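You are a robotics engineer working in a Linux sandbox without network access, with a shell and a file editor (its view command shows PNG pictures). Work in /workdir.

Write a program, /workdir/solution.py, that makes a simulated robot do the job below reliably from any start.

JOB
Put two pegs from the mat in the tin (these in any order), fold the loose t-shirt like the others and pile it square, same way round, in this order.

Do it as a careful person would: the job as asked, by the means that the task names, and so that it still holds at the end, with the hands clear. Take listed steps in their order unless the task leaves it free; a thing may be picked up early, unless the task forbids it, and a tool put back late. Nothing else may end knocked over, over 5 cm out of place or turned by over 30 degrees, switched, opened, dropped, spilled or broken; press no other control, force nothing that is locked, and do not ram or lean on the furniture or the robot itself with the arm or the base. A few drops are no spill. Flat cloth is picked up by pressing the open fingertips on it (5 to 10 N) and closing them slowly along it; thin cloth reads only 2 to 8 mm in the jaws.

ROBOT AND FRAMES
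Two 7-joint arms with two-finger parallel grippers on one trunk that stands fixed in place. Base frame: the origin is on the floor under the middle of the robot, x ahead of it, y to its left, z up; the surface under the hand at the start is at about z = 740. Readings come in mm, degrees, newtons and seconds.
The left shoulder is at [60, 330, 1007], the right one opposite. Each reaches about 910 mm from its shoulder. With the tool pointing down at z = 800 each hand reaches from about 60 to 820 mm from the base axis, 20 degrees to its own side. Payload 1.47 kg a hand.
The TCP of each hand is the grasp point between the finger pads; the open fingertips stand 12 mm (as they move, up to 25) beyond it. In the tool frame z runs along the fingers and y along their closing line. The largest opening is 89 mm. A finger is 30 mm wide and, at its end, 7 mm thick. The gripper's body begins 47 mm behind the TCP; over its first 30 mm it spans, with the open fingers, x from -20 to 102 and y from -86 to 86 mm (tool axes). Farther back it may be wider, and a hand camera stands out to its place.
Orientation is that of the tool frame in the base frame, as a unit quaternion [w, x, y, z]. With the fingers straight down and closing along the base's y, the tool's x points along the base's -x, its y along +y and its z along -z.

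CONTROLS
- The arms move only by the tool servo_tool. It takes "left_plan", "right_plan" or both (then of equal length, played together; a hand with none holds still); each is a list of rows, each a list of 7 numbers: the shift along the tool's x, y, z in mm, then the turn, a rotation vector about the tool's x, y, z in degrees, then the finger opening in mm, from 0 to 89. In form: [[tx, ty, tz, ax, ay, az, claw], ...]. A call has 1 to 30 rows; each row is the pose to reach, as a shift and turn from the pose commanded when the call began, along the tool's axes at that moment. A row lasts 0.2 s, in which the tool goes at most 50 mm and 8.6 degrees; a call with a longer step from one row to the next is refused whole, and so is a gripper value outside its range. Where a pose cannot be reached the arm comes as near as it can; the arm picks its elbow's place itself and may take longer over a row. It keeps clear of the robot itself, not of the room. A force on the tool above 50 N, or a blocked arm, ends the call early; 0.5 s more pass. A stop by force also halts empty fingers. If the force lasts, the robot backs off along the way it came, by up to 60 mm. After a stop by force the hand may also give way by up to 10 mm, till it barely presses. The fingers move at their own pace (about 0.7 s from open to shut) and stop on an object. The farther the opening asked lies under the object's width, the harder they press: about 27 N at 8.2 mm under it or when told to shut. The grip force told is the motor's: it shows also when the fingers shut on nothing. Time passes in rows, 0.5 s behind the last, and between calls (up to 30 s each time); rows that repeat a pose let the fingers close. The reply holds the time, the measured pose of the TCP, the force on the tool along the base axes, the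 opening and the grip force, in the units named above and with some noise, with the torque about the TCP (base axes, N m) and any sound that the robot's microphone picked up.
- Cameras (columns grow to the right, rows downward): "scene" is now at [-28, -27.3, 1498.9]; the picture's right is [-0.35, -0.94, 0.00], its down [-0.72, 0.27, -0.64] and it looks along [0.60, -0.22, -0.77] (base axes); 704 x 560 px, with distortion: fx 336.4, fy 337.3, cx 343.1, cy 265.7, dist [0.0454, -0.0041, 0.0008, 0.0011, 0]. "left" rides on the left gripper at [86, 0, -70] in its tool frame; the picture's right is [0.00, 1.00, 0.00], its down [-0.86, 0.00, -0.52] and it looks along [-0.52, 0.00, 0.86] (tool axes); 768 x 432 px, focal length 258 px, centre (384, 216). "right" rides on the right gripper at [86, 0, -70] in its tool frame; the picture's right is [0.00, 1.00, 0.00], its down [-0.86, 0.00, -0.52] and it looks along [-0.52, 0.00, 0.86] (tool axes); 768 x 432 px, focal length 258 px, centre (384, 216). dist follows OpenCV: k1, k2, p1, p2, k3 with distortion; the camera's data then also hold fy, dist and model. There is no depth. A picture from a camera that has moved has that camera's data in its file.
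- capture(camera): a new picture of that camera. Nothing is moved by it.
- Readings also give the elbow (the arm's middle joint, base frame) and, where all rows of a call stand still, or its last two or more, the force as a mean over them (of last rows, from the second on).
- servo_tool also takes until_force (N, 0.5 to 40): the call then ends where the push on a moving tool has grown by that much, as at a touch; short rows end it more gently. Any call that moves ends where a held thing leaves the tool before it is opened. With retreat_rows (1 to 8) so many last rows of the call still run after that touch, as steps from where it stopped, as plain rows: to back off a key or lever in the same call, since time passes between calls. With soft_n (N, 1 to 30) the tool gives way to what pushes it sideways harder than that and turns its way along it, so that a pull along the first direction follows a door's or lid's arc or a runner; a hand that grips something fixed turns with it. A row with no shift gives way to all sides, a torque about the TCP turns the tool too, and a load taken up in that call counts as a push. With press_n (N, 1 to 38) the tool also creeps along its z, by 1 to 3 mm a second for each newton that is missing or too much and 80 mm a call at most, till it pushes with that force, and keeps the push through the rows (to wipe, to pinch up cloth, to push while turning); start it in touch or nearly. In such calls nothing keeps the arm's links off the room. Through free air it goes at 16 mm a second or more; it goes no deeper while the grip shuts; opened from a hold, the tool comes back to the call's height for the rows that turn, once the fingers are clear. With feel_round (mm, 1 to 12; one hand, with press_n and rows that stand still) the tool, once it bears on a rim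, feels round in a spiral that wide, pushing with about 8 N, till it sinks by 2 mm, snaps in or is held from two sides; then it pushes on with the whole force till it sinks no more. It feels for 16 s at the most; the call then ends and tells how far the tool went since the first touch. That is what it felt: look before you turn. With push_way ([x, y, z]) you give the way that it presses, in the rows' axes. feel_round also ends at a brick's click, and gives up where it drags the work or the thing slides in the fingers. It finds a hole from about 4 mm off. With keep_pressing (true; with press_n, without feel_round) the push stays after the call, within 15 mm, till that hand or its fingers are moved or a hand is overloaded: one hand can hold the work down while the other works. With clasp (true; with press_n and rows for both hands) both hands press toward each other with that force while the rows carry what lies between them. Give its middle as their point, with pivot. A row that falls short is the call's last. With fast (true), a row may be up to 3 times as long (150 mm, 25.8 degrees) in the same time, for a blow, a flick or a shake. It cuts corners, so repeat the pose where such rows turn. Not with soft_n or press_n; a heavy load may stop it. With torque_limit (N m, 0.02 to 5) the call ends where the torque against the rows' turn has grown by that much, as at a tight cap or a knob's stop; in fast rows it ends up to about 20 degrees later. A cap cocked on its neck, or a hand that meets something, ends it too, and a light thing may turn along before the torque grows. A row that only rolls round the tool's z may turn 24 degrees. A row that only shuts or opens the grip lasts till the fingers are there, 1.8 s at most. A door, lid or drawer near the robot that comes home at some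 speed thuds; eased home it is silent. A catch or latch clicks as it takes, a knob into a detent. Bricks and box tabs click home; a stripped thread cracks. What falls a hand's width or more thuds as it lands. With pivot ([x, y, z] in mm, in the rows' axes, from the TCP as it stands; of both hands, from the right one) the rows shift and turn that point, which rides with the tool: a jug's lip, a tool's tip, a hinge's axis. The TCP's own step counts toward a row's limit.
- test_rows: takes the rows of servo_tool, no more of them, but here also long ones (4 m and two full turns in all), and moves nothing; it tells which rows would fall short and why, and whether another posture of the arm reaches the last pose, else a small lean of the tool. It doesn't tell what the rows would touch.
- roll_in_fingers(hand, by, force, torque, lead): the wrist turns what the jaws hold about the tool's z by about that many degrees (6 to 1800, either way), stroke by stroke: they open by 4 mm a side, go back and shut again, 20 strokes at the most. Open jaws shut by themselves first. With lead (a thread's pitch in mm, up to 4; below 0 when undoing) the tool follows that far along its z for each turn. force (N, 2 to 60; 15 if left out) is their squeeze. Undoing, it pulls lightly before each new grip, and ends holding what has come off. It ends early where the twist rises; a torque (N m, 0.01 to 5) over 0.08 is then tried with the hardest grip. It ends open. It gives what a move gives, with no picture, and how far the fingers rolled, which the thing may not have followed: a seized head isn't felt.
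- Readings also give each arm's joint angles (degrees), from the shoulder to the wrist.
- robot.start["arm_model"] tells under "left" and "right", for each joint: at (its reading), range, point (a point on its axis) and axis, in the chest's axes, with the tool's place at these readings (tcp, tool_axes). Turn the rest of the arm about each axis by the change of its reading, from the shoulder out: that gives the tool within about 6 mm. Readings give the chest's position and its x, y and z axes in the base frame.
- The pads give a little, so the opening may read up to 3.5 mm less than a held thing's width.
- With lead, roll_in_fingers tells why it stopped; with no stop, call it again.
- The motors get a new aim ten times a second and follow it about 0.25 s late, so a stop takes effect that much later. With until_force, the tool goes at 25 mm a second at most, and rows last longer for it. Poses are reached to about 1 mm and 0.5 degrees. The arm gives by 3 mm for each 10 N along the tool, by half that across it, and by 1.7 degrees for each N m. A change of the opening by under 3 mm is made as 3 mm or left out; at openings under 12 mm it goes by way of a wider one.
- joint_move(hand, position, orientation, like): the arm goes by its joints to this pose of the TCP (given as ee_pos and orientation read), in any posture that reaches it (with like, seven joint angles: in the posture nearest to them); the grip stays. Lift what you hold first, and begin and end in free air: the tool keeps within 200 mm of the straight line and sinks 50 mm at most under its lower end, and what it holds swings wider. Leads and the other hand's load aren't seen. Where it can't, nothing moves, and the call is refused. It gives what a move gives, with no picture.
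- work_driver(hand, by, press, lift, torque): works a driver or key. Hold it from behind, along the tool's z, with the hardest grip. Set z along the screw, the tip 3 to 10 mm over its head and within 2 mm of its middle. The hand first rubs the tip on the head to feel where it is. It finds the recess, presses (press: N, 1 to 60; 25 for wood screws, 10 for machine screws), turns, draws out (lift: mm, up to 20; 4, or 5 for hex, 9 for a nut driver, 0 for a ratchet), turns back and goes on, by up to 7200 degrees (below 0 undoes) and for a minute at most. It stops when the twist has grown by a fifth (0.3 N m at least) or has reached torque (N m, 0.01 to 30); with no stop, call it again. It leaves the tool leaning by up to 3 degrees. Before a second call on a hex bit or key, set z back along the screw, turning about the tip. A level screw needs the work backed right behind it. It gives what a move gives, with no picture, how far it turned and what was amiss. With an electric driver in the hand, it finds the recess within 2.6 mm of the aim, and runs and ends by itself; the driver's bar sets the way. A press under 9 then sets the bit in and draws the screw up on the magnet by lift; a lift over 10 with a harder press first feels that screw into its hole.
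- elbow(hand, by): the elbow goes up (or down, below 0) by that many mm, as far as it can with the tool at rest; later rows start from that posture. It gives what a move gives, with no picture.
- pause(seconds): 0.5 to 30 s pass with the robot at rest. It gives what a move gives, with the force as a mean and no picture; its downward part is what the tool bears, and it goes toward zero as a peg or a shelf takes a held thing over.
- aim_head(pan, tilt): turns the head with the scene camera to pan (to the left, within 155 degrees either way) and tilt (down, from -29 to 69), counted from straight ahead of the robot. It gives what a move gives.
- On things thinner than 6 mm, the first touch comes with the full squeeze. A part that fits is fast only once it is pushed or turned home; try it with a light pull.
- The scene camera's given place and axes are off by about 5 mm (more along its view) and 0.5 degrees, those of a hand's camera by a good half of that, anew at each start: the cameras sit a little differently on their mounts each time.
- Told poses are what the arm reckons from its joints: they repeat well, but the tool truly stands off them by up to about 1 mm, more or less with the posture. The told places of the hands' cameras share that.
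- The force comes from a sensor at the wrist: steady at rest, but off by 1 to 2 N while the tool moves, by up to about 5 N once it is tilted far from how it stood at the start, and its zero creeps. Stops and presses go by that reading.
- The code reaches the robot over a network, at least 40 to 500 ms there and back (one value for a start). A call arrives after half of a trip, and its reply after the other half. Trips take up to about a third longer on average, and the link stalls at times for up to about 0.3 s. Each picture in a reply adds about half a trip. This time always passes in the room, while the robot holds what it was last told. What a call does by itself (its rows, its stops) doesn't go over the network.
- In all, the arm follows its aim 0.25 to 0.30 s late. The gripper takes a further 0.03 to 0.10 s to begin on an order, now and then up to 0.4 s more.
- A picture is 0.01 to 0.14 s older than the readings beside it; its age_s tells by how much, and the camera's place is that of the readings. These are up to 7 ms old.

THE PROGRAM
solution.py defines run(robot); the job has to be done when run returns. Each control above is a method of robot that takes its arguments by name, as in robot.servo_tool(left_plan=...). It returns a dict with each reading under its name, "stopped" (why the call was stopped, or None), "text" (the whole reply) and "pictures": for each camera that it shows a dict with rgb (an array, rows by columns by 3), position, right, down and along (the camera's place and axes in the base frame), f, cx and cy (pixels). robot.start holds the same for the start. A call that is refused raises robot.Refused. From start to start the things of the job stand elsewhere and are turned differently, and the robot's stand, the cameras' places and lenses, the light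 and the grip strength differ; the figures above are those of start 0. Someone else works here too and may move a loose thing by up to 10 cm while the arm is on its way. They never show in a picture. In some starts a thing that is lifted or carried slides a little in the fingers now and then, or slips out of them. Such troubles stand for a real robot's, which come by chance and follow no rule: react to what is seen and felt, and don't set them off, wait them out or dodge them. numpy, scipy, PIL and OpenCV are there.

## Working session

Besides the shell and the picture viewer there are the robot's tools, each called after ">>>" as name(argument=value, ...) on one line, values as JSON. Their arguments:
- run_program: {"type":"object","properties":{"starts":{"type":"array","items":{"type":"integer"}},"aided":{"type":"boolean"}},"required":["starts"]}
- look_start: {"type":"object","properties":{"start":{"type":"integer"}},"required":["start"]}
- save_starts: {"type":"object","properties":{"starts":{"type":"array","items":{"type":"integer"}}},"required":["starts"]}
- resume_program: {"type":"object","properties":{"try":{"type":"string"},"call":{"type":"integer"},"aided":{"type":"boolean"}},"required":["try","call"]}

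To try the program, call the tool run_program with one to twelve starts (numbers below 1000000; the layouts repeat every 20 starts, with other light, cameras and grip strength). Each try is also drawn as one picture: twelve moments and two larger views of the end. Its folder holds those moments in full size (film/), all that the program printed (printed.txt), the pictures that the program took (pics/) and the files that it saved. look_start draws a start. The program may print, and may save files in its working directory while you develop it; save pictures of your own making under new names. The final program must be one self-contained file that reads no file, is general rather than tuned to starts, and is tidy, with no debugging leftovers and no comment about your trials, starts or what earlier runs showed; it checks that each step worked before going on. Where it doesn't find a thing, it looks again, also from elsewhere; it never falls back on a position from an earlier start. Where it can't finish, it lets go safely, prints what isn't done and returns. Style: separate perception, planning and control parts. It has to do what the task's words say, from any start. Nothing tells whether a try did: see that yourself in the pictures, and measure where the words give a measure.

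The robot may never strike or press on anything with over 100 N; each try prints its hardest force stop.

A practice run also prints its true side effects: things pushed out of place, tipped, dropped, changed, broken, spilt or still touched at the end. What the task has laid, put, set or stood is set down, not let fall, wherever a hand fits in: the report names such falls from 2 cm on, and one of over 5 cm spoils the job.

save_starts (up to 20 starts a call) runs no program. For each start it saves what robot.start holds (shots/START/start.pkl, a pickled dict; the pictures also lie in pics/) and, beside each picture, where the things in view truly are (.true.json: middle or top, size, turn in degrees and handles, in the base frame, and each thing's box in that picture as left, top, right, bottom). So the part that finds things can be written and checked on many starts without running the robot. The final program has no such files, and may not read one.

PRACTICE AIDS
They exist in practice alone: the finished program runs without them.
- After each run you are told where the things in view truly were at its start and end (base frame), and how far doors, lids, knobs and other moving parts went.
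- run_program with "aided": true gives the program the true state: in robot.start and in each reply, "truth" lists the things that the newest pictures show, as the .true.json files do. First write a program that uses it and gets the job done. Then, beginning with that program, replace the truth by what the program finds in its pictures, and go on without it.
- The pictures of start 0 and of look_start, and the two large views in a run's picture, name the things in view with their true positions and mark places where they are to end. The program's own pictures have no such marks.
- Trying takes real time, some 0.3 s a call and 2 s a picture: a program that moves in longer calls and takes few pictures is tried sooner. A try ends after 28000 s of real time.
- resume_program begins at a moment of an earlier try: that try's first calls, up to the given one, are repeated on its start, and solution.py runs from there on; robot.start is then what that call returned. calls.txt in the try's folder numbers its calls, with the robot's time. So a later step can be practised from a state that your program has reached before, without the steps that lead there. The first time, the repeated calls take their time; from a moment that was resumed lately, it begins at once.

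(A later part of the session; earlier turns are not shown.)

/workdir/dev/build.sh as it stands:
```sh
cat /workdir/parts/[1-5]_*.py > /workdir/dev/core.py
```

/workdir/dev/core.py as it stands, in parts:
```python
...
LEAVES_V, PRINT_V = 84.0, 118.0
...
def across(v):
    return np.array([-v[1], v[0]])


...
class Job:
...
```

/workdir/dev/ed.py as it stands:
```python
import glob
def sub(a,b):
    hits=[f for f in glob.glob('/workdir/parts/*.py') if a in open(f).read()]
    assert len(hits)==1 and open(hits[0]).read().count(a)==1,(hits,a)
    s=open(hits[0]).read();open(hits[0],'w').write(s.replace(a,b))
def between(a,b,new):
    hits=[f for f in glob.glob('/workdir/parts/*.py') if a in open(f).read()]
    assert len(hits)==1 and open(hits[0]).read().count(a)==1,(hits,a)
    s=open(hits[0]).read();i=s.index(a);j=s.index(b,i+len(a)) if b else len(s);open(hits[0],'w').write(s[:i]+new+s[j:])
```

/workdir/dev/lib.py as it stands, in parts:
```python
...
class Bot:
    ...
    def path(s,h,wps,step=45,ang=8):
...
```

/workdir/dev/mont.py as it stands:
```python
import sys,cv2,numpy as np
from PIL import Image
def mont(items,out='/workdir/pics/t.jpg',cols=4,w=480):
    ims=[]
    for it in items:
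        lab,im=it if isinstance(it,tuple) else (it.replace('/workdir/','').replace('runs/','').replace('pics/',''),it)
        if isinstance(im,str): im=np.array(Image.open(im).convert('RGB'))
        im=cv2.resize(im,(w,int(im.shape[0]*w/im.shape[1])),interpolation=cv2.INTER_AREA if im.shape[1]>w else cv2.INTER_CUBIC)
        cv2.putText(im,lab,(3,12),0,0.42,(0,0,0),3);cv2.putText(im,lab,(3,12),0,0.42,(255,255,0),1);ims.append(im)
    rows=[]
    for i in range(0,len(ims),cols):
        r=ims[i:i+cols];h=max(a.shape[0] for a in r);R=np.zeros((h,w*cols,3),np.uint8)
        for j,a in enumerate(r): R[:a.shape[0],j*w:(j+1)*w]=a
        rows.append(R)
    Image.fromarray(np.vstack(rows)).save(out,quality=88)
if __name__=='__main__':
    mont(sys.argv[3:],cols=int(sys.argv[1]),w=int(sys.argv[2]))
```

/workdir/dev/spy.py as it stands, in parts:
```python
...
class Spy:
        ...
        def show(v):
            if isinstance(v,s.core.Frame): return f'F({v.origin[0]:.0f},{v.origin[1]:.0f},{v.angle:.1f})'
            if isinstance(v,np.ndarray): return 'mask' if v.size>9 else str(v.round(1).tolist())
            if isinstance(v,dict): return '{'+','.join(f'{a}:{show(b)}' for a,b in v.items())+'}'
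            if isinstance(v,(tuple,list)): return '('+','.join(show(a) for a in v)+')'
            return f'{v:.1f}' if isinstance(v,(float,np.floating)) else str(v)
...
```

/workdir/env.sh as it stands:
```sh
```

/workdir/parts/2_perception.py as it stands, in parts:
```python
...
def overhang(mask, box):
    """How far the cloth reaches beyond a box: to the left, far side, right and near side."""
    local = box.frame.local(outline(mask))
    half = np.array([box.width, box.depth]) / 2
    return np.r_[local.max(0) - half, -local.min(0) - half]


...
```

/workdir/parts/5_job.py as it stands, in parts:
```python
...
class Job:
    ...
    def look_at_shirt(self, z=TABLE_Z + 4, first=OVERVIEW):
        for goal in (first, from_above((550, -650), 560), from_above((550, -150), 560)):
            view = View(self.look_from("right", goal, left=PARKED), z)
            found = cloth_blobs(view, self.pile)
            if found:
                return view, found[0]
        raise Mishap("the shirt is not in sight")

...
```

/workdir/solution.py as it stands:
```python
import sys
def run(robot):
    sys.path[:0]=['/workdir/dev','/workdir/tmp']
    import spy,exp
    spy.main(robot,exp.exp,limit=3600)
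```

```bash
cd /workdir; . ./env.sh; cat > tmp/e.py <<'E'
import sys; sys.path.insert(0,'/workdir/dev')
from ed import sub, between
sub("26.0, -8 * side * across(inward))","26.0, -6 * side * across(inward))")
sub("FOLDED_LENGTH) - 4 - 2 *","FOLDED_LENGTH) + 5 - 2 *")
sub("pile.depth / 2 - LEAVES_V)).max() > 32","pile.depth / 2 - LEAVES_V)).max() > 36")
E
python3 tmp/e.py; sh dev/build.sh; cat > tmp/exp.py <<'E'
import numpy as np
def exp(spy,core):
    real=core.pack_fault
    def fault(view,mask,pack,pile):
        f=real(view,mask,pack,pile)
        spy.log('  FAULT',f,spy.show(pack),core.overhang(mask,pack).round());return f
    core.pack_fault=fault
    real2=core.pile_fault
    def fault2(view,mask,pile):
        f=real2(view,mask,pile)
        spy.log('  PILE',f,spy.show(pile),core.overhang(mask,pile).round())
        if f is None and spy.id in (123,131):
            def stop(self):
                self.look_at_shirt();raise SystemExit
            core.Job.spread=stop
            return 'test'
        return f
    core.pile_fault=fault2
    core.run(spy)
E
sed -i 's/limit=3600/limit=5600/' solution.py
```

```text
(no output)
```

>>> run_program(starts=[123,127,131,136,134,120], aided=true)

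```text
start 123: the program ran to its end; ended at 405 s after 200 calls; force stops 0; side effects: none; picture: runs/027_start123/film.png
truly, at the start (base frame, mm): peg middle [483.0, 3.0, 756.0], turned -83.0 degrees; tin top [592.0, -11.0, 752.0], turned -97.0 degrees; peg middle [424.0, 11.0, 756.0], turned -108.0 degrees; green t-shirt middle [524.0, -365.0, 775.0], its own corners (two of the hem, then the upper outer ends) [[444.0, -360.0, 742.0], [519.0, -342.0, 741.0], [541.0, -463.0, 741.0], [463.0, -292.0, 743.0]], the middle of its top edge [615.0, -418.0, 741.0], 17% lying open; mat middle [523.0, -2.0, 744.0], turned -97.0 degrees; tin middle [592.0, -11.0, 768.0], turned -97.0 degrees
truly, at the end (base frame, mm): peg middle [607.0, -13.0, 760.0], turned -96.0 degrees; tin top [592.0, -11.0, 752.0], turned -97.0 degrees; peg middle [568.0, -9.0, 760.0], turned -96.0 degrees; green t-shirt middle [466.0, -322.0, 767.0], its own corners (two of the hem, then the upper outer ends) [[542.0, -293.0, 742.0], [501.0, -348.0, 741.0], [605.0, -295.0, 742.0], [453.0, -317.0, 787.0]], the middle of its top edge [510.0, -270.0, 771.0], 19% lying open; mat middle [523.0, -2.0, 744.0], turned -97.0 degrees; tin middle [592.0, -11.0, 768.0], turned -97.0 degrees
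)))
                                        ~~~~~~~~~~~^^
  File "/workdir/tmp/exp.py", line 14, in stop
    self.look_at_shirt();raise SystemExit
                         ^^^^^^^^^^^^^^^^
SystemExit

start 127: the program ran to its end; ended at 333 s after 184 calls; force stops 0; side effects: none; picture: runs/027_start127/film.png
truly, at the start (base frame, mm): peg middle [492.0, 16.0, 756.0], turned -68.0 degrees; tin top [601.0, 32.0, 752.0], turned -82.0 degrees; peg middle [432.0, 8.0, 756.0], turned -93.0 degrees; green t-shirt middle [506.0, -385.0, 775.0], its own corners (two of the hem, then the upper outer ends) [[587.0, -390.0, 742.0], [511.0, -408.0, 741.0], [489.0, -287.0, 741.0], [567.0, -458.0, 743.0]], the middle of its top edge [415.0, -332.0, 741.0], 17% lying open; mat middle [531.0, 22.0, 744.0], turned -82.0 degrees; tin middle [601.0, 32.0, 768.0], turned -82.0 degrees
truly, at the end (base frame, mm): peg middle [618.0, 37.0, 760.0], turned -87.0 degrees; tin top [601.0, 31.0, 752.0], turned -82.0 degrees; peg middle [580.0, 31.0, 760.0], turned -82.0 degrees; green t-shirt middle [487.0, -761.0, 801.0], its own corners (two of the hem, then the upper outer ends) [[613.0, -746.0, 801.0], [578.0, -815.0, 802.0], [474.0, -750.0, 794.0], [506.0, -797.0, 809.0]], the middle of its top edge [594.0, -814.0, 801.0], 29% lying open; mat middle [532.0, 21.0, 744.0], turned -82.0 degrees; tin middle [601.0, 31.0, 768.0], turned -82.0 degrees; folded green t-shirt middle [496.0, -766.0, 779.0], turned -110.0 degrees; folded green t-shirt middle [506.0, -764.0, 758.0], turned -112.0 degrees; cream linen board middle [502.0, -765.0, 744.0], turned -111.0 degrees

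start 131: the program ran to its end; ended at 561 s after 284 calls; force stops 0; side effects: none; picture: runs/027_start131/film.png
truly, at the start (base frame, mm): peg middle [384.0, -70.0, 756.0], turned -103.0 degrees; tin top [554.0, -77.0, 752.0], turned -92.0 degrees; peg middle [444.0, -72.0, 756.0], turned -78.0 degrees; green t-shirt middle [524.0, -365.0, 775.0], its own corners (two of the hem, then the upper outer ends) [[444.0, -360.0, 742.0], [519.0, -342.0, 741.0], [541.0, -463.0, 741.0], [463.0, -292.0, 743.0]], the middle of its top edge [615.0, -418.0, 741.0], 17% lying open; tin middle [554.0, -77.0, 768.0], turned -92.0 degrees; mat middle [484.0, -74.0, 744.0], turned -92.0 degrees; folded green t-shirt middle [508.0, -796.0, 779.0], turned -71.0 degrees; folded green t-shirt middle [517.0, -783.0, 758.0], turned -74.0 degrees; cream linen board middle [512.0, -792.0, 744.0], turned -72.0 degrees
truly, at the end (base frame, mm): peg middle [577.0, -79.0, 760.0], turned -94.0 degrees; tin top [554.0, -76.0, 752.0], turned -93.0 degrees; peg middle [538.0, -74.0, 760.0], turned -92.0 degrees; green t-shirt middle [480.0, -339.0, 768.0], its own corners (two of the hem, then the upper outer ends) [[529.0, -302.0, 747.0], [514.0, -379.0, 741.0], [597.0, -348.0, 741.0], [452.0, -347.0, 782.0]], the middle of its top edge [525.0, -322.0, 782.0], 20% lying open; mat middle [484.0, -74.0, 744.0], turned -92.0 degrees; tin middle [554.0, -76.0, 768.0], turned -93.0 degrees
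)))
                                        ~~~~~~~~~~~^^
  File "/workdir/tmp/exp.py", line 14, in stop
    self.look_at_shirt();raise SystemExit
                         ^^^^^^^^^^^^^^^^
SystemExit

start 136: the program ran to its end; ended at 335 s after 182 calls; force stops 0; side effects: none; picture: runs/027_start136/film.png
truly, at the start (base frame, mm): peg middle [503.0, -19.0, 756.0], turned -78.0 degrees; tin top [612.0, -23.0, 752.0], turned -92.0 degrees; peg middle [443.0, -17.0, 756.0], turned -103.0 degrees; green t-shirt middle [524.0, -365.0, 775.0], its own corners (two of the hem, then the upper outer ends) [[443.0, -360.0, 742.0], [519.0, -342.0, 741.0], [541.0, -463.0, 741.0], [463.0, -292.0, 743.0]], the middle of its top edge [615.0, -418.0, 741.0], 17% lying open; mat middle [543.0, -21.0, 744.0], turned -92.0 degrees; tin middle [612.0, -23.0, 768.0], turned -92.0 degrees
truly, at the end (base frame, mm): peg middle [627.0, -23.0, 760.0], turned -93.0 degrees; tin top [613.0, -23.0, 752.0], turned -92.0 degrees; peg middle [589.0, -24.0, 760.0], turned -91.0 degrees; green t-shirt middle [527.0, -838.0, 802.0], its own corners (two of the hem, then the upper outer ends) [[630.0, -770.0, 799.0], [635.0, -846.0, 798.0], [528.0, -881.0, 797.0], [549.0, -873.0, 821.0]], the middle of its top edge [632.0, -794.0, 797.0], 28% lying open; mat middle [543.0, -21.0, 744.0], turned -92.0 degrees; tin middle [613.0, -23.0, 768.0], turned -92.0 degrees; folded green t-shirt middle [530.0, -839.0, 779.0], turned -76.0 degrees; folded green t-shirt middle [541.0, -826.0, 758.0], turned -79.0 degrees; cream linen board middle [535.0, -835.0, 744.0], turned -77.0 degrees

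start 134: the program ran to its end; ended at 298 s after 170 calls; force stops 0; side effects: none; picture: runs/027_start134/film.png
truly, at the start (base frame, mm): peg middle [460.0, -24.0, 756.0], turned -88.0 degrees; tin top [626.0, 14.0, 752.0], turned -77.0 degrees; peg middle [518.0, -11.0, 756.0], turned -63.0 degrees; green t-shirt middle [506.0, -385.0, 775.0], its own corners (two of the hem, then the upper outer ends) [[587.0, -389.0, 742.0], [511.0, -408.0, 741.0], [490.0, -287.0, 741.0], [567.0, -458.0, 743.0]], the middle of its top edge [415.0, -332.0, 741.0], 17% lying open; mat middle [557.0, -2.0, 744.0], turned -77.0 degrees; tin middle [626.0, 14.0, 768.0], turned -77.0 degrees
truly, at the end (base frame, mm): peg middle [642.0, 22.0, 760.0], turned -77.0 degrees; tin top [626.0, 14.0, 752.0], turned -77.0 degrees; peg middle [605.0, 12.0, 760.0], turned -76.0 degrees; green t-shirt middle [486.0, -773.0, 802.0], its own corners (two of the hem, then the upper outer ends) [[598.0, -759.0, 798.0], [589.0, -839.0, 798.0], [460.0, -778.0, 795.0], [477.0, -755.0, 804.0]], the middle of its top edge [597.0, -794.0, 800.0], 29% lying open; mat middle [557.0, -2.0, 744.0], turned -77.0 degrees; tin middle [626.0, 14.0, 768.0], turned -77.0 degrees; folded green t-shirt middle [492.0, -780.0, 779.0], turned -103.0 degrees; folded green t-shirt middle [501.0, -782.0, 758.0], turned -106.0 degrees; cream linen board middle [498.0, -778.0, 744.0], turned -105.0 degrees

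start 120: the program ran to its end; ended at 325 s after 183 calls; force stops 0; side effects: none; picture: runs/027_start120/film.png
truly, at the start (base frame, mm): peg middle [510.0, -32.0, 756.0], turned -74.0 degrees; tin top [620.0, -28.0, 752.0], turned -88.0 degrees; peg middle [450.0, -35.0, 756.0], turned -99.0 degrees; green t-shirt middle [524.0, -365.0, 775.0], its own corners (two of the hem, then the upper outer ends) [[443.0, -360.0, 742.0], [519.0, -342.0, 741.0], [541.0, -463.0, 741.0], [463.0, -292.0, 743.0]], the middle of its top edge [615.0, -418.0, 741.0], 17% lying open; mat middle [550.0, -31.0, 744.0], turned -88.0 degrees; tin middle [620.0, -28.0, 768.0], turned -88.0 degrees
truly, at the end (base frame, mm): peg middle [633.0, -24.0, 760.0], turned -89.0 degrees; tin top [620.0, -28.0, 752.0], turned -88.0 degrees; peg middle [594.0, -28.0, 760.0], turned -88.0 degrees; green t-shirt middle [540.0, -721.0, 801.0], its own corners (two of the hem, then the upper outer ends) [[639.0, -647.0, 798.0], [670.0, -727.0, 801.0], [523.0, -681.0, 794.0], [583.0, -695.0, 794.0]], the middle of its top edge [647.0, -705.0, 795.0], 29% lying open; mat middle [550.0, -31.0, 744.0], turned -88.0 degrees; tin middle [620.0, -28.0, 768.0], turned -88.0 degrees; folded green t-shirt middle [547.0, -725.0, 779.0], turned -74.0 degrees; folded green t-shirt middle [557.0, -712.0, 758.0], turned -77.0 degrees; cream linen board middle [552.0, -720.0, 744.0], turned -76.0 degrees
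```

```bash
cd /workdir; . ./env.sh; for s in 120 123 127 131 134 136; do echo == $s; grep "PRINT\|PILE\|END\|widest" runs/027_start$s/log.txt | cut -c1-160; grep FAULT runs/027_start$s/log.txt | tail -1; done; python3 tmp/ev.py 027:120 027:123 027:127 027:131 027:134 027:136
```

```text
== 120
[1431|129.5|c71] PRINT Spreading the shirt again: the left hand caught no cloth
[2178|225.0|c124]   = widest_place (1.0,335.0,105.0)
[2788|322.1|c181]   PILE None (F(545,-723,14.7),205.6,227.4,785.0) [16. 18.  7.  6.]
[2792|324.3|c183] PRINT Done.
[2792|324.3|c183] END
[2462|279.9|c157]   FAULT None (F(763,-324,0.7),213.3,231.4) [2. 9. 4. 2.]
== 123
[2211|243.5|c117]   = widest_place (1.0,356.0,105.8)
[2894|368.5|c180]   PILE None (F(490,-816,16.8),206.6,228.3,785.0) [10. 20. 11.  8.]
[2894|368.5|c180] PRINT The shirt has to be done again: the shirt lies badly on the pile: test
[3115|404.9|c200] END
[2513|304.5|c150]   FAULT None (F(762,-318,5.2),204.4,235.3) [ 3. 11.  3.  4.]
== 127
[22|17.7|c9] PRINT Trying a peg again: a finger came down on something
[1622|197.0|c112]   = widest_place (1.0,347.1,102.6)
[2525|330.4|c182]   PILE None (F(496,-764,-20.9),205.9,227.7,788.0) [13. 13.  7. 12.]
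[2529|332.9|c184] PRINT Done.
[2529|332.9|c184] END
[2079|269.1|c152]   FAULT None (F(763,-324,2.2),205.7,235.3) [ 3. 11.  4.  2.]
== 131
[864|97.7|c52] PRINT Spreading the shirt again: something slipped out of the fingers
[3136|344.4|c171] PRINT Taking a side again: the right hand caught no cloth
[3462|401.5|c201]   = widest_place (-1.0,218.8,106.6)
[3887|523.3|c264]   PILE None (F(507,-798,19.4),206.9,228.8,791.3) [ 7. 16. 14.  8.]
[3887|523.3|c264] PRINT The shirt has to be done again: the shirt lies badly on the pile: test
[4228|560.6|c284] END
[3633|461.0|c234]   FAULT None (F(760,-313,4.6),211.6,237.5) [1. 7. 6. 2.]
== 134
[1644|180.8|c104]   = widest_place (1.0,453.3,108.0)
[2411|295.5|c168]   PILE None (F(490,-781,-14.7),202.5,224.4,785.0) [13. 17.  6.  8.]
[2416|297.8|c170] PRINT Done.
[2416|297.8|c170] END
[2026|236.4|c138]   FAULT None (F(759,-332,-3.0),207.2,232.4) [5. 8. 2. 3.]
== 136
[1978|217.7|c117]   = widest_place (1.0,344.9,106.3)
[2702|332.4|c180]   PILE None (F(531,-840,12.4),205.9,227.4,786.7) [15. 17.  9.  4.]
[2707|334.7|c182] PRINT Done.
[2707|334.7|c182] END
[2335|272.7|c150]   FAULT None (F(763,-324,4.2),208.1,236.3) [4. 7. 3. 2.]
027:120 bulk 218x242 off u,v [6. 3.] turn 1 minrect 223x246 over L,far,R,near [10.  4. -3. -2.] stick [2. 4. 1. 3.] top 827.0 corners [[111, -107], [-102, -113], [-100, 122], [102, 124]] mid [ 6. -6.] neck [ -8. 102.] lower [10. 13.]
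027:123 bulk 213x244 off u,v [1. 1.] turn 1 minrect 217x251 over L,far,R,near [ 4.  6.  2. -1.] stick [3. 6. 1. 2.] top 825.0 corners [[90, -116], [-110, -106], [-101, 117], [104, 108]] mid [-4. -5.] neck [ 11. 103.] lower [11. 13.]
027:127 bulk 219x239 off u,v [ 3. -4.] turn 0 minrect 222x251 over L,far,R,near [7. 2. 0. 5.] stick [2. 8. 2. 4.] top 825.0 corners [[-101, -122], [-102, 101], [117, 101], [106, -115]] mid [  2. -10.] neck [-12. 109.] lower [5. 9.]
027:131 bulk 220x245 off u,v [3. 2.] turn 0 minrect 225x254 over L,far,R,near [8. 9. 2. 0.] stick [3. 7. 2. 2.] top 827.0 corners [[103, -110], [-109, -115], [-98, 108], [101, 126]] mid [ -3. -11.] neck [ 9. 99.] lower [ 8. 13.]
027:134 bulk 213x236 off u,v [3. 1.] turn -0 minrect 216x241 over L,far,R,near [ 4.  1. -3. -3.] stick [2. 4. 1. 2.] top 830.0 corners [[-104, -111], [-100, 112], [113, 105], [110, -115]] mid [ 5. -7.] neck [ 10. 105.] lower [0. 9.]
027:136 bulk 218x235 off u,v [1. 5.] turn -0 minrect 221x245 over L,far,R,near [ 6.  7.  3. -7.] stick [4. 6. 2. 2.] top 828.0 corners [[105, -108], [-108, -101], [-104, 108], [103, 119]] mid [ 2. -3.] neck [ 19. 110.] lower [10. 14.]
```

View /workdir/pics/t.jpg

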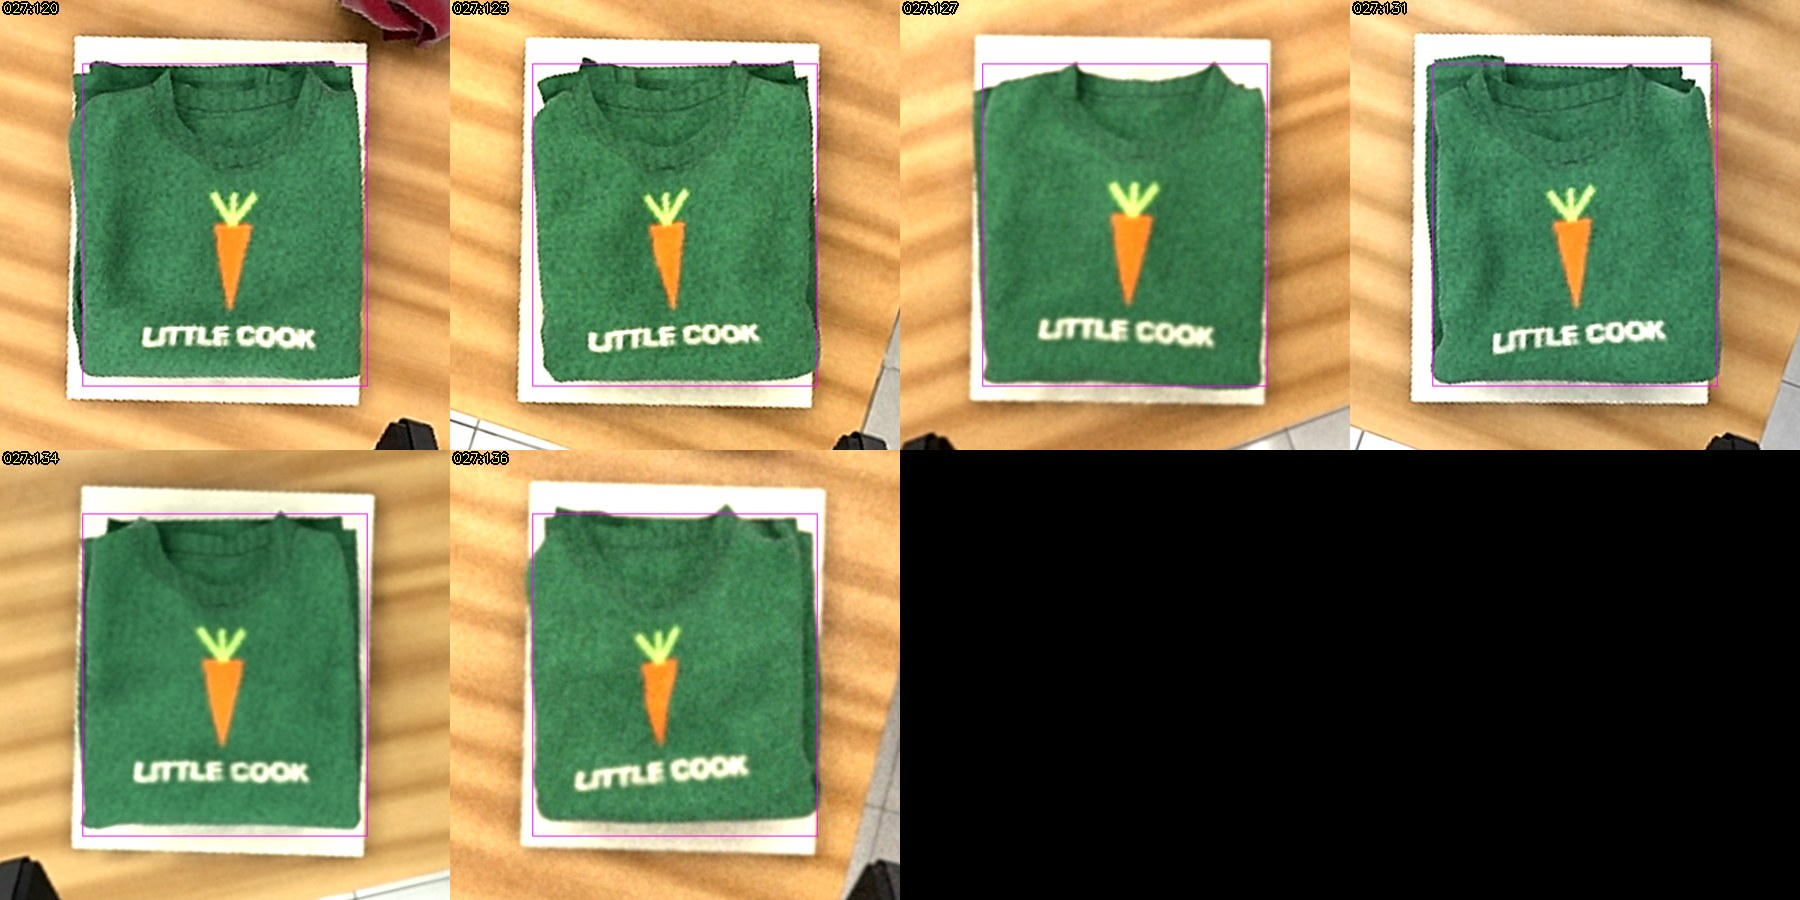

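```bash
cd /workdir; . ./env.sh; cp -r parts tmp/parts_v9; c() { sed 's/ q \[[^]]*\]//g' | cut -c1-300; }; grep -B5 "c52\] PRINT" runs/027_start131/log.txt | c; echo; sed -n 3,22p runs/027_start127/log.txt | c; echo; grep "board" runs/027_start123/log.txt | grep "find_board\|press\|touch\|joint" | c; python3 dev/strip.py 027 131,123,120,136 '^r.*(spread)' 7 255 20
```

```text
[507|85.5|c47] pinch.pinch 3 l [394,-214,770] gap 34.0 F [0.0,-0.2,0.8]; 
[602|88.5|c48] pinch.press 7 press_n l [397,-217,768] gap 4.8 F [0.4,0.8,7.9]; 
[602|88.5|c48]   = lay_line -367.7
[717|92.0|c49] spread.lay_stretched 10 l [474,-157,1206] gap 4.4 F [0.1,-0.5,-0.2]; r [480,-572,1214] gap 4.8 F [-0.5,0.1,-0.6]; 
[856|97.7|c51] spread.lay_stretched 28 until_force l [476,-96,1211] gap 4.4 F [0.8,-0.1,-0.7]; r [479,-633,1216] gap 0.0 F [-0.6,0.0,0.0]; stopped in row 22 (left hand): the force on the tool changed by as much as was asked; the 
[864|97.7|c52] PRINT Spreading the shirt again: something slipped out of the fingers

[10|10.1|c3] put_pegs 6 fast l [431,-31,1036] gap 88.9 F [0.0,0.2,0.3]; 
[11|11.3|c4] joint l [431,-31,1036] gap 88.9 F [0.2,-0.2,0.1]; 
[12|11.3|c5]   pic l001_put_pegs [[587, -390, 742], [511, -408, 741], [489, -287, 741], [567, -458, 743], [415, -332, 741]] 0.17 867.0
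[12|11.3|c5]   = find_tin (F(599,31,8.1),119.4,123.0)
[13|11.3|c5]   = find_pegs ((F(436,9,90.0),16.0,70.0),(F(494,16,111.8),16.7,69.5))
[15|14.1|c6] put_pegs.take_peg 7 fast l [436,9,845] gap 88.9 F [0.1,0.1,0.1]; 
[17|14.1|c7]   pic l002_take_peg [[587, -390, 742], [511, -408, 741], [489, -287, 741], [567, -458, 743], [415, -332, 741]] 0.17 867.0
[17|14.1|c7]   = find_pegs ((F(489,12,111.8),21.2,71.7),(F(434,4,90.0),16.0,72.0))
[20|16.4|c8] put_pegs.take_peg 5 l [435,4,792] gap 35.5 F [0.1,0.1,0.2]; 
[22|17.7|c9] take_peg.touch 7 until_force l [435,4,788] gap 35.5 F [0.2,-0.3,1.0]; stopped in row 3 (left hand): the force on the tool changed by as much as was asked; the c
[22|17.7|c9] PRINT Trying a peg again: a finger came down on something
[24|19.1|c10] put_pegs 3 l [434,4,848] gap 39.8 F [0.5,-0.5,0.1]; 
[27|21.3|c11] put_pegs 7 fast l [432,-30,1036] gap 88.9 F [0.0,-0.1,-0.2]; 
[28|22.3|c12] joint l [432,-30,1036] gap 88.9 F [0.3,0.0,-0.1]; 
[29|22.3|c13]   pic l003_put_pegs [[587, -390, 742], [511, -408, 741], [489, -287, 741], [567, -458, 743], [415, -332, 741]] 0.17 867.0
[29|22.3|c13]   = find_tin (F(599,31,8.6),119.9,124.2)
[29|22.3|c13]   = find_pegs ((F(459,-11,84.8),17.9,69.7),(F(494,16,111.8),17.1,69.5))
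[33|25.0|c14] put_pegs.take_peg 7 fast l [459,-11,845] gap 88.9 F [-0.2,0.1,0.1]; 
[35|25.0|c15]   pic l004_take_peg [[587, -390, 742], [511, -408, 741], [489, -287, 741], [567, -458, 743], [415, -332, 741]] 0.17 867.0
[35|25.0|c15]   = find_pegs ((F(489,11,111.8),20.8,73.5),(F(458,-16,90.0),16.0,72.0))

[96|57.4|c34]   = find_board (F(493,-802,14.5),249.5,309.6)
[2476|284.4|c140]   = find_board (F(493,-802,14.5),249.6,309.7)
[2487|292.0|c143] slide_board.touch 10 until_force r [362,-888,764] gap 88.8 F [-0.1,0.1,0.6]; 
[2502|298.0|c144] slide_board.press 26 press_n r [322,-372,759] gap 90.5 F [0.0,-8.2,24.6]; 
[2508|301.0|c147]   = find_board (F(464,-325,0.0),250.0,308.0)
[2784|327.9|c162]   = find_board (F(464,-325,0.0),250.0,308.0)
[2793|335.4|c165] slide_board.touch 10 until_force r [315,-375,763] gap 88.8 F [-0.2,-0.1,0.6]; 
[2840|341.4|c166] slide_board.press 26 press_n r [366,-896,759] gap 89.9 F [-2.3,8.0,22.2]; 
[2856|348.6|c170]   = find_board (F(488,-781,23.6),249.8,310.1)
[2865|356.9|c173] slide_board.touch 10 until_force r [373,-885,763] gap 88.8 F [-0.5,0.4,1.0]; 
[2878|359.9|c174] slide_board.press 11 press_n r [366,-898,758] gap 91.3 F [-2.4,7.2,22.2]; 
[2890|365.8|c178]   = find_board (F(497,-811,16.8),249.5,309.5)
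[2894|368.5|c180]   = find_board (F(496,-811,16.8),249.4,309.7)
```

View /workdir/pics/t.jpg

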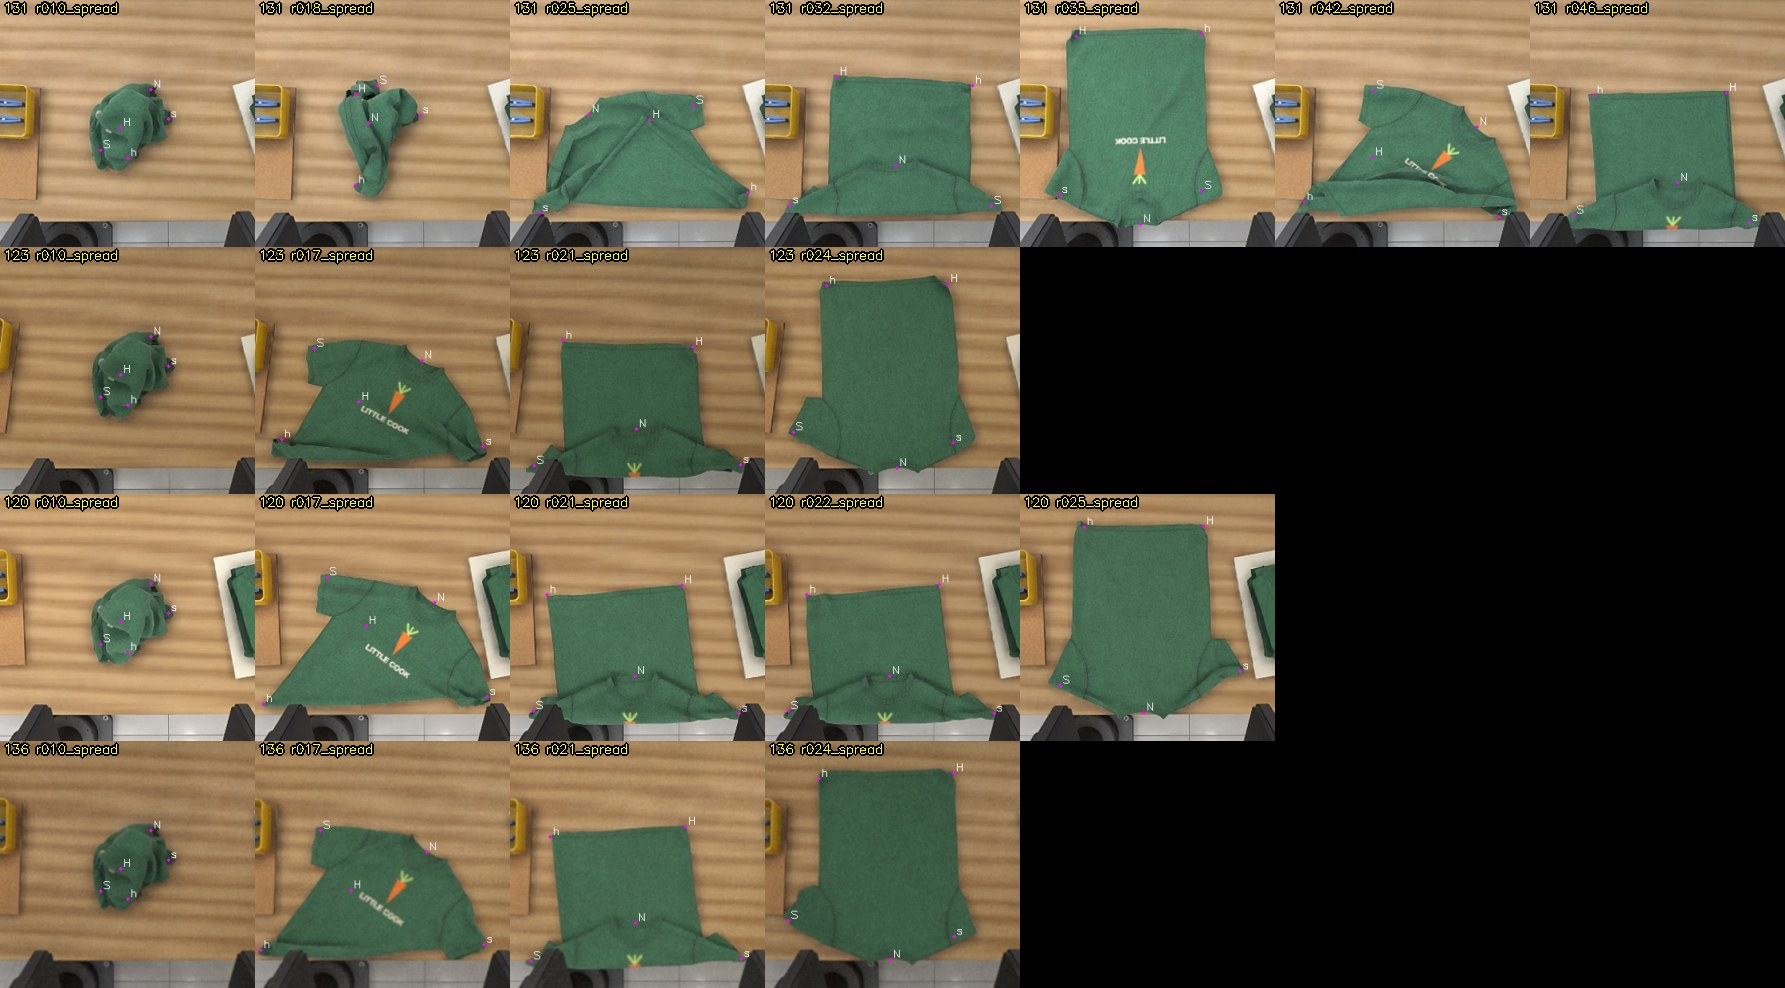

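```bash
cd /workdir; . ./env.sh; cat dev/build.sh; python3 -m pyflakes dev/core.py 2>&1 | head; python3 -m black --version; awk 'length>120{print FILENAME":"FNR": "$0}' parts/*.py
```

```text
cat /workdir/parts/[1-5]_*.py > /workdir/dev/core.py
python3.13: No module named pyflakes
parts/2_perception.py:40:     """A picture as seen from straight above, true to scale at the height z, its colours balanced on the table's wood."""
parts/2_perception.py:178:     return Frame(leaves - LEAVES_V * unit(root - leaves), heading(root - leaves)) if 25 < length(root - leaves) < 60 else None
parts/2_perception.py:268:     edge = np.vstack([along_edge([(205, 80), SLEEVE_TIP, SLEEVE_FOOT, ARMPIT], 5), along_edge([(177, 220), (175, 390)], 12)])
parts/2_perception.py:274: BODY = Pattern(both_halves(np.vstack([TOP_EDGE, along_edge([NECK, SHIRT_HALF[4]], 8), along_edge([(176, 235), (175, 420)], 12)])), TRUNK)
parts/2_perception.py:275: STRIP = Pattern(both_halves(np.vstack([TOP_EDGE, along_edge([NECK, (90, 16)], 3), along_edge([(96, 60), (105, 240), (98, 430)], 7)])), TRUNK)
parts/2_perception.py:318:     """The frame of a shirt that lies at full length, fitted to its shoulders and sides since its hem may be turned under."""
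parts/2_perception.py:319:     guesses = [Frame(hem.world((u, v)), hem.angle + turn) for u in (-20, 0, 20) for v in (-10, 10, 30, 50) for turn in (-4, 0, 4)]
parts/3_planning.py:106:         return min([8.0] + [gap_to(box, peg.frame.world(finger + shift)).min() for box in obstacles]) - 0.1 * length(shift)
parts/3_planning.py:168:     """The y along which the shirt is laid: between tin and pile, near the left hand, but with that much room to the tin."""
parts/3_planning.py:185:     """A grip on the fold near each of its ends, with the outer finger beside the cloth so that both halves are held alike."""
parts/3_planning.py:205:     """A grip on a side with the outer finger beside the cloth: only if the very edge is held does the flap turn over."""
parts/3_planning.py:207:     grips = [Grip(frame.world((side * (edge - inset - more), along)), -side * frame.u, 26.0) for more in range(0, 60, 10)]
parts/4_control.py:66:             path += [{hand: now[hand] + (goal[hand] - now[hand]) * (i + 1) / count for hand in hands} for i in range(count)]
parts/4_control.py:77:                 reached = np.argmin([sum(length(states[hand][:3] - self.position(hand)) for hand in hands) for states in part])
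parts/4_control.py:83:             elif "out of reach" in self.reply["text"] and any(length(part[-1][hand][:3] - self.position(hand)) > 20 for hand in hands):
parts/4_control.py:88:         """A place is that of the TCP or of the fingertips; with no lean given the hand keeps as near the wish as it can."""
parts/4_control.py:161:             return dict(tips=self.fingertips(hand) - along * self.matrix(hand)[:, 2] + (0, 0, up), wish=self.state(hand)[4:6])
parts/5_job.py:40:         low = {h: self.arms.shifted(h, (0, 0, 880 - self.arms.position(h)[2])) for h in goals if self.arms.position(h)[2] < 840}
parts/5_job.py:113:             spot = tin.world(max(spots, key=lambda s: min((length(np.subtract(s, t)) for t in taken), default=0))) - ahead * way(yaw)
parts/5_job.py:149:                 self.pile = self.pile._replace(frame=Frame(new.world(old.local(pile.origin)), pile.angle + wrap(new.angle - old.angle)))
parts/5_job.py:219:                 grips, swing = sleeve_grips(view, mask, self.obstacles()) if lowest is None and failures < 2 else ({}, 0.0)
parts/5_job.py:234:         """A grip on the corner nearest to the place given, else on a flap or, after misses, on the sharpest corners in turn."""
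parts/5_job.py:239:             grips = [tip_grip((flap, unit(GRID[mask].mean(0) - flap)), 3, 25)] + [tip_grip(tip, 14, 30) for tip in sharp_tips(mask)]
parts/5_job.py:240:         grips = [grip for grip in grips + [Grip(GRID[mask].mean(0), way(90), 40)] if can_pinch("right", grip, self.obstacles())]
parts/5_job.py:254:                   {"right": dict(tcp=(470, -540, 1005)), "left": dict(tcp=(430, -160, 960), yaw=-60, lean=25 * way(-60), claw=89)})
parts/5_job.py:255:         found = [blob & (GRID[..., 1] > -470) for blob in cloth_blobs(View(arms.picture("left"), TABLE_Z + 4), self.pile)]
parts/5_job.py:261:         arms.move({"right": dict(tips=np.array([470, -480, 900])), "left": PARKED}, {"right": dict(tips=np.array([400, -480, TABLE_Z + 50]))})
parts/5_job.py:319:         """Lays whatever cloth is still held up on the table and withdraws the hands; returns where the held end lies."""
parts/5_job.py:333:             arms.move({keeper: dict(tips=np.array([590, line, 1000]))}, {keeper: dict(tips=np.array([380, line, TABLE_Z + 40]))})
parts/5_job.py:369:         """Turns in the ends of the hem, the sleeves, then whatever still stands out; returns the strip's frame and outline."""
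parts/5_job.py:370:         hem, sleeve = SideFold(hem_length(mask, frame) - 54, 5, True, HEM_CREASE, 0), SideFold(155, 6, False, SLEEVE_CREASE, 16)
parts/5_job.py:390:         arms.press("right", 5, {"rows": 5}, {"right": dict(tips=at(spot + shift, low), lean=lean), "rows": 3 + int(length(shift) / 20)},
parts/5_job.py:424:             return {**{hand: dict(tips=at(frame.world(held[hand] + (0, shift - tow)), TABLE_Z + z), wish=(0, -20 * SIDE[hand]))
parts/5_job.py:428:         arms.move(*(to(travel * (1 - math.cos(turn)) / 2, 27 + 90 * math.sin(turn)) for turn in np.linspace(0, math.pi, 16)[1:]))
parts/5_job.py:487:                 self.pinch(pack_grips(pack, mask), surface=TABLE_Z + 8, prefer={hand: SIDE[hand] * 90 for hand in HANDS})
parts/5_job.py:495:         """Lifts the folded shirt till it hangs, so that it does not drag the pile, and lays it down toward the robot."""
parts/5_job.py:504:             return {**{hand: dict(tips=at(place.world(held[hand] + (SIDE[hand], ahead)), z), wish=lean * inward[hand], yaw=yaws[hand])
parts/5_job.py:508:         arms.move(to(frame, 0, TABLE_Z + 50, 2, 10), to(frame, -40, top + LIFT, 7, 20), to(pile, LIFT - 10, top + LIFT, 5, 20))
parts/5_job.py:509:         arms.move(to(pile, 62, top + 85, 6, 25), to(pile, 22, top + 45, 3, 30), to(pile, 0, top + 16, 3, 30), {"rows": 1})
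parts/5_job.py:518:                     arms.move({hand: dict(tips=at(arms.fingertips(hand), min(arms.fingertips(hand)[2], self.pile.top + 35)))})
parts/5_job.py:526:         fault = pile_fault(view, min(cloth_blobs(view), key=lambda mask: length(GRID[mask].mean(0) - pile.frame.origin)), pile)
python3.13: No module named black
```

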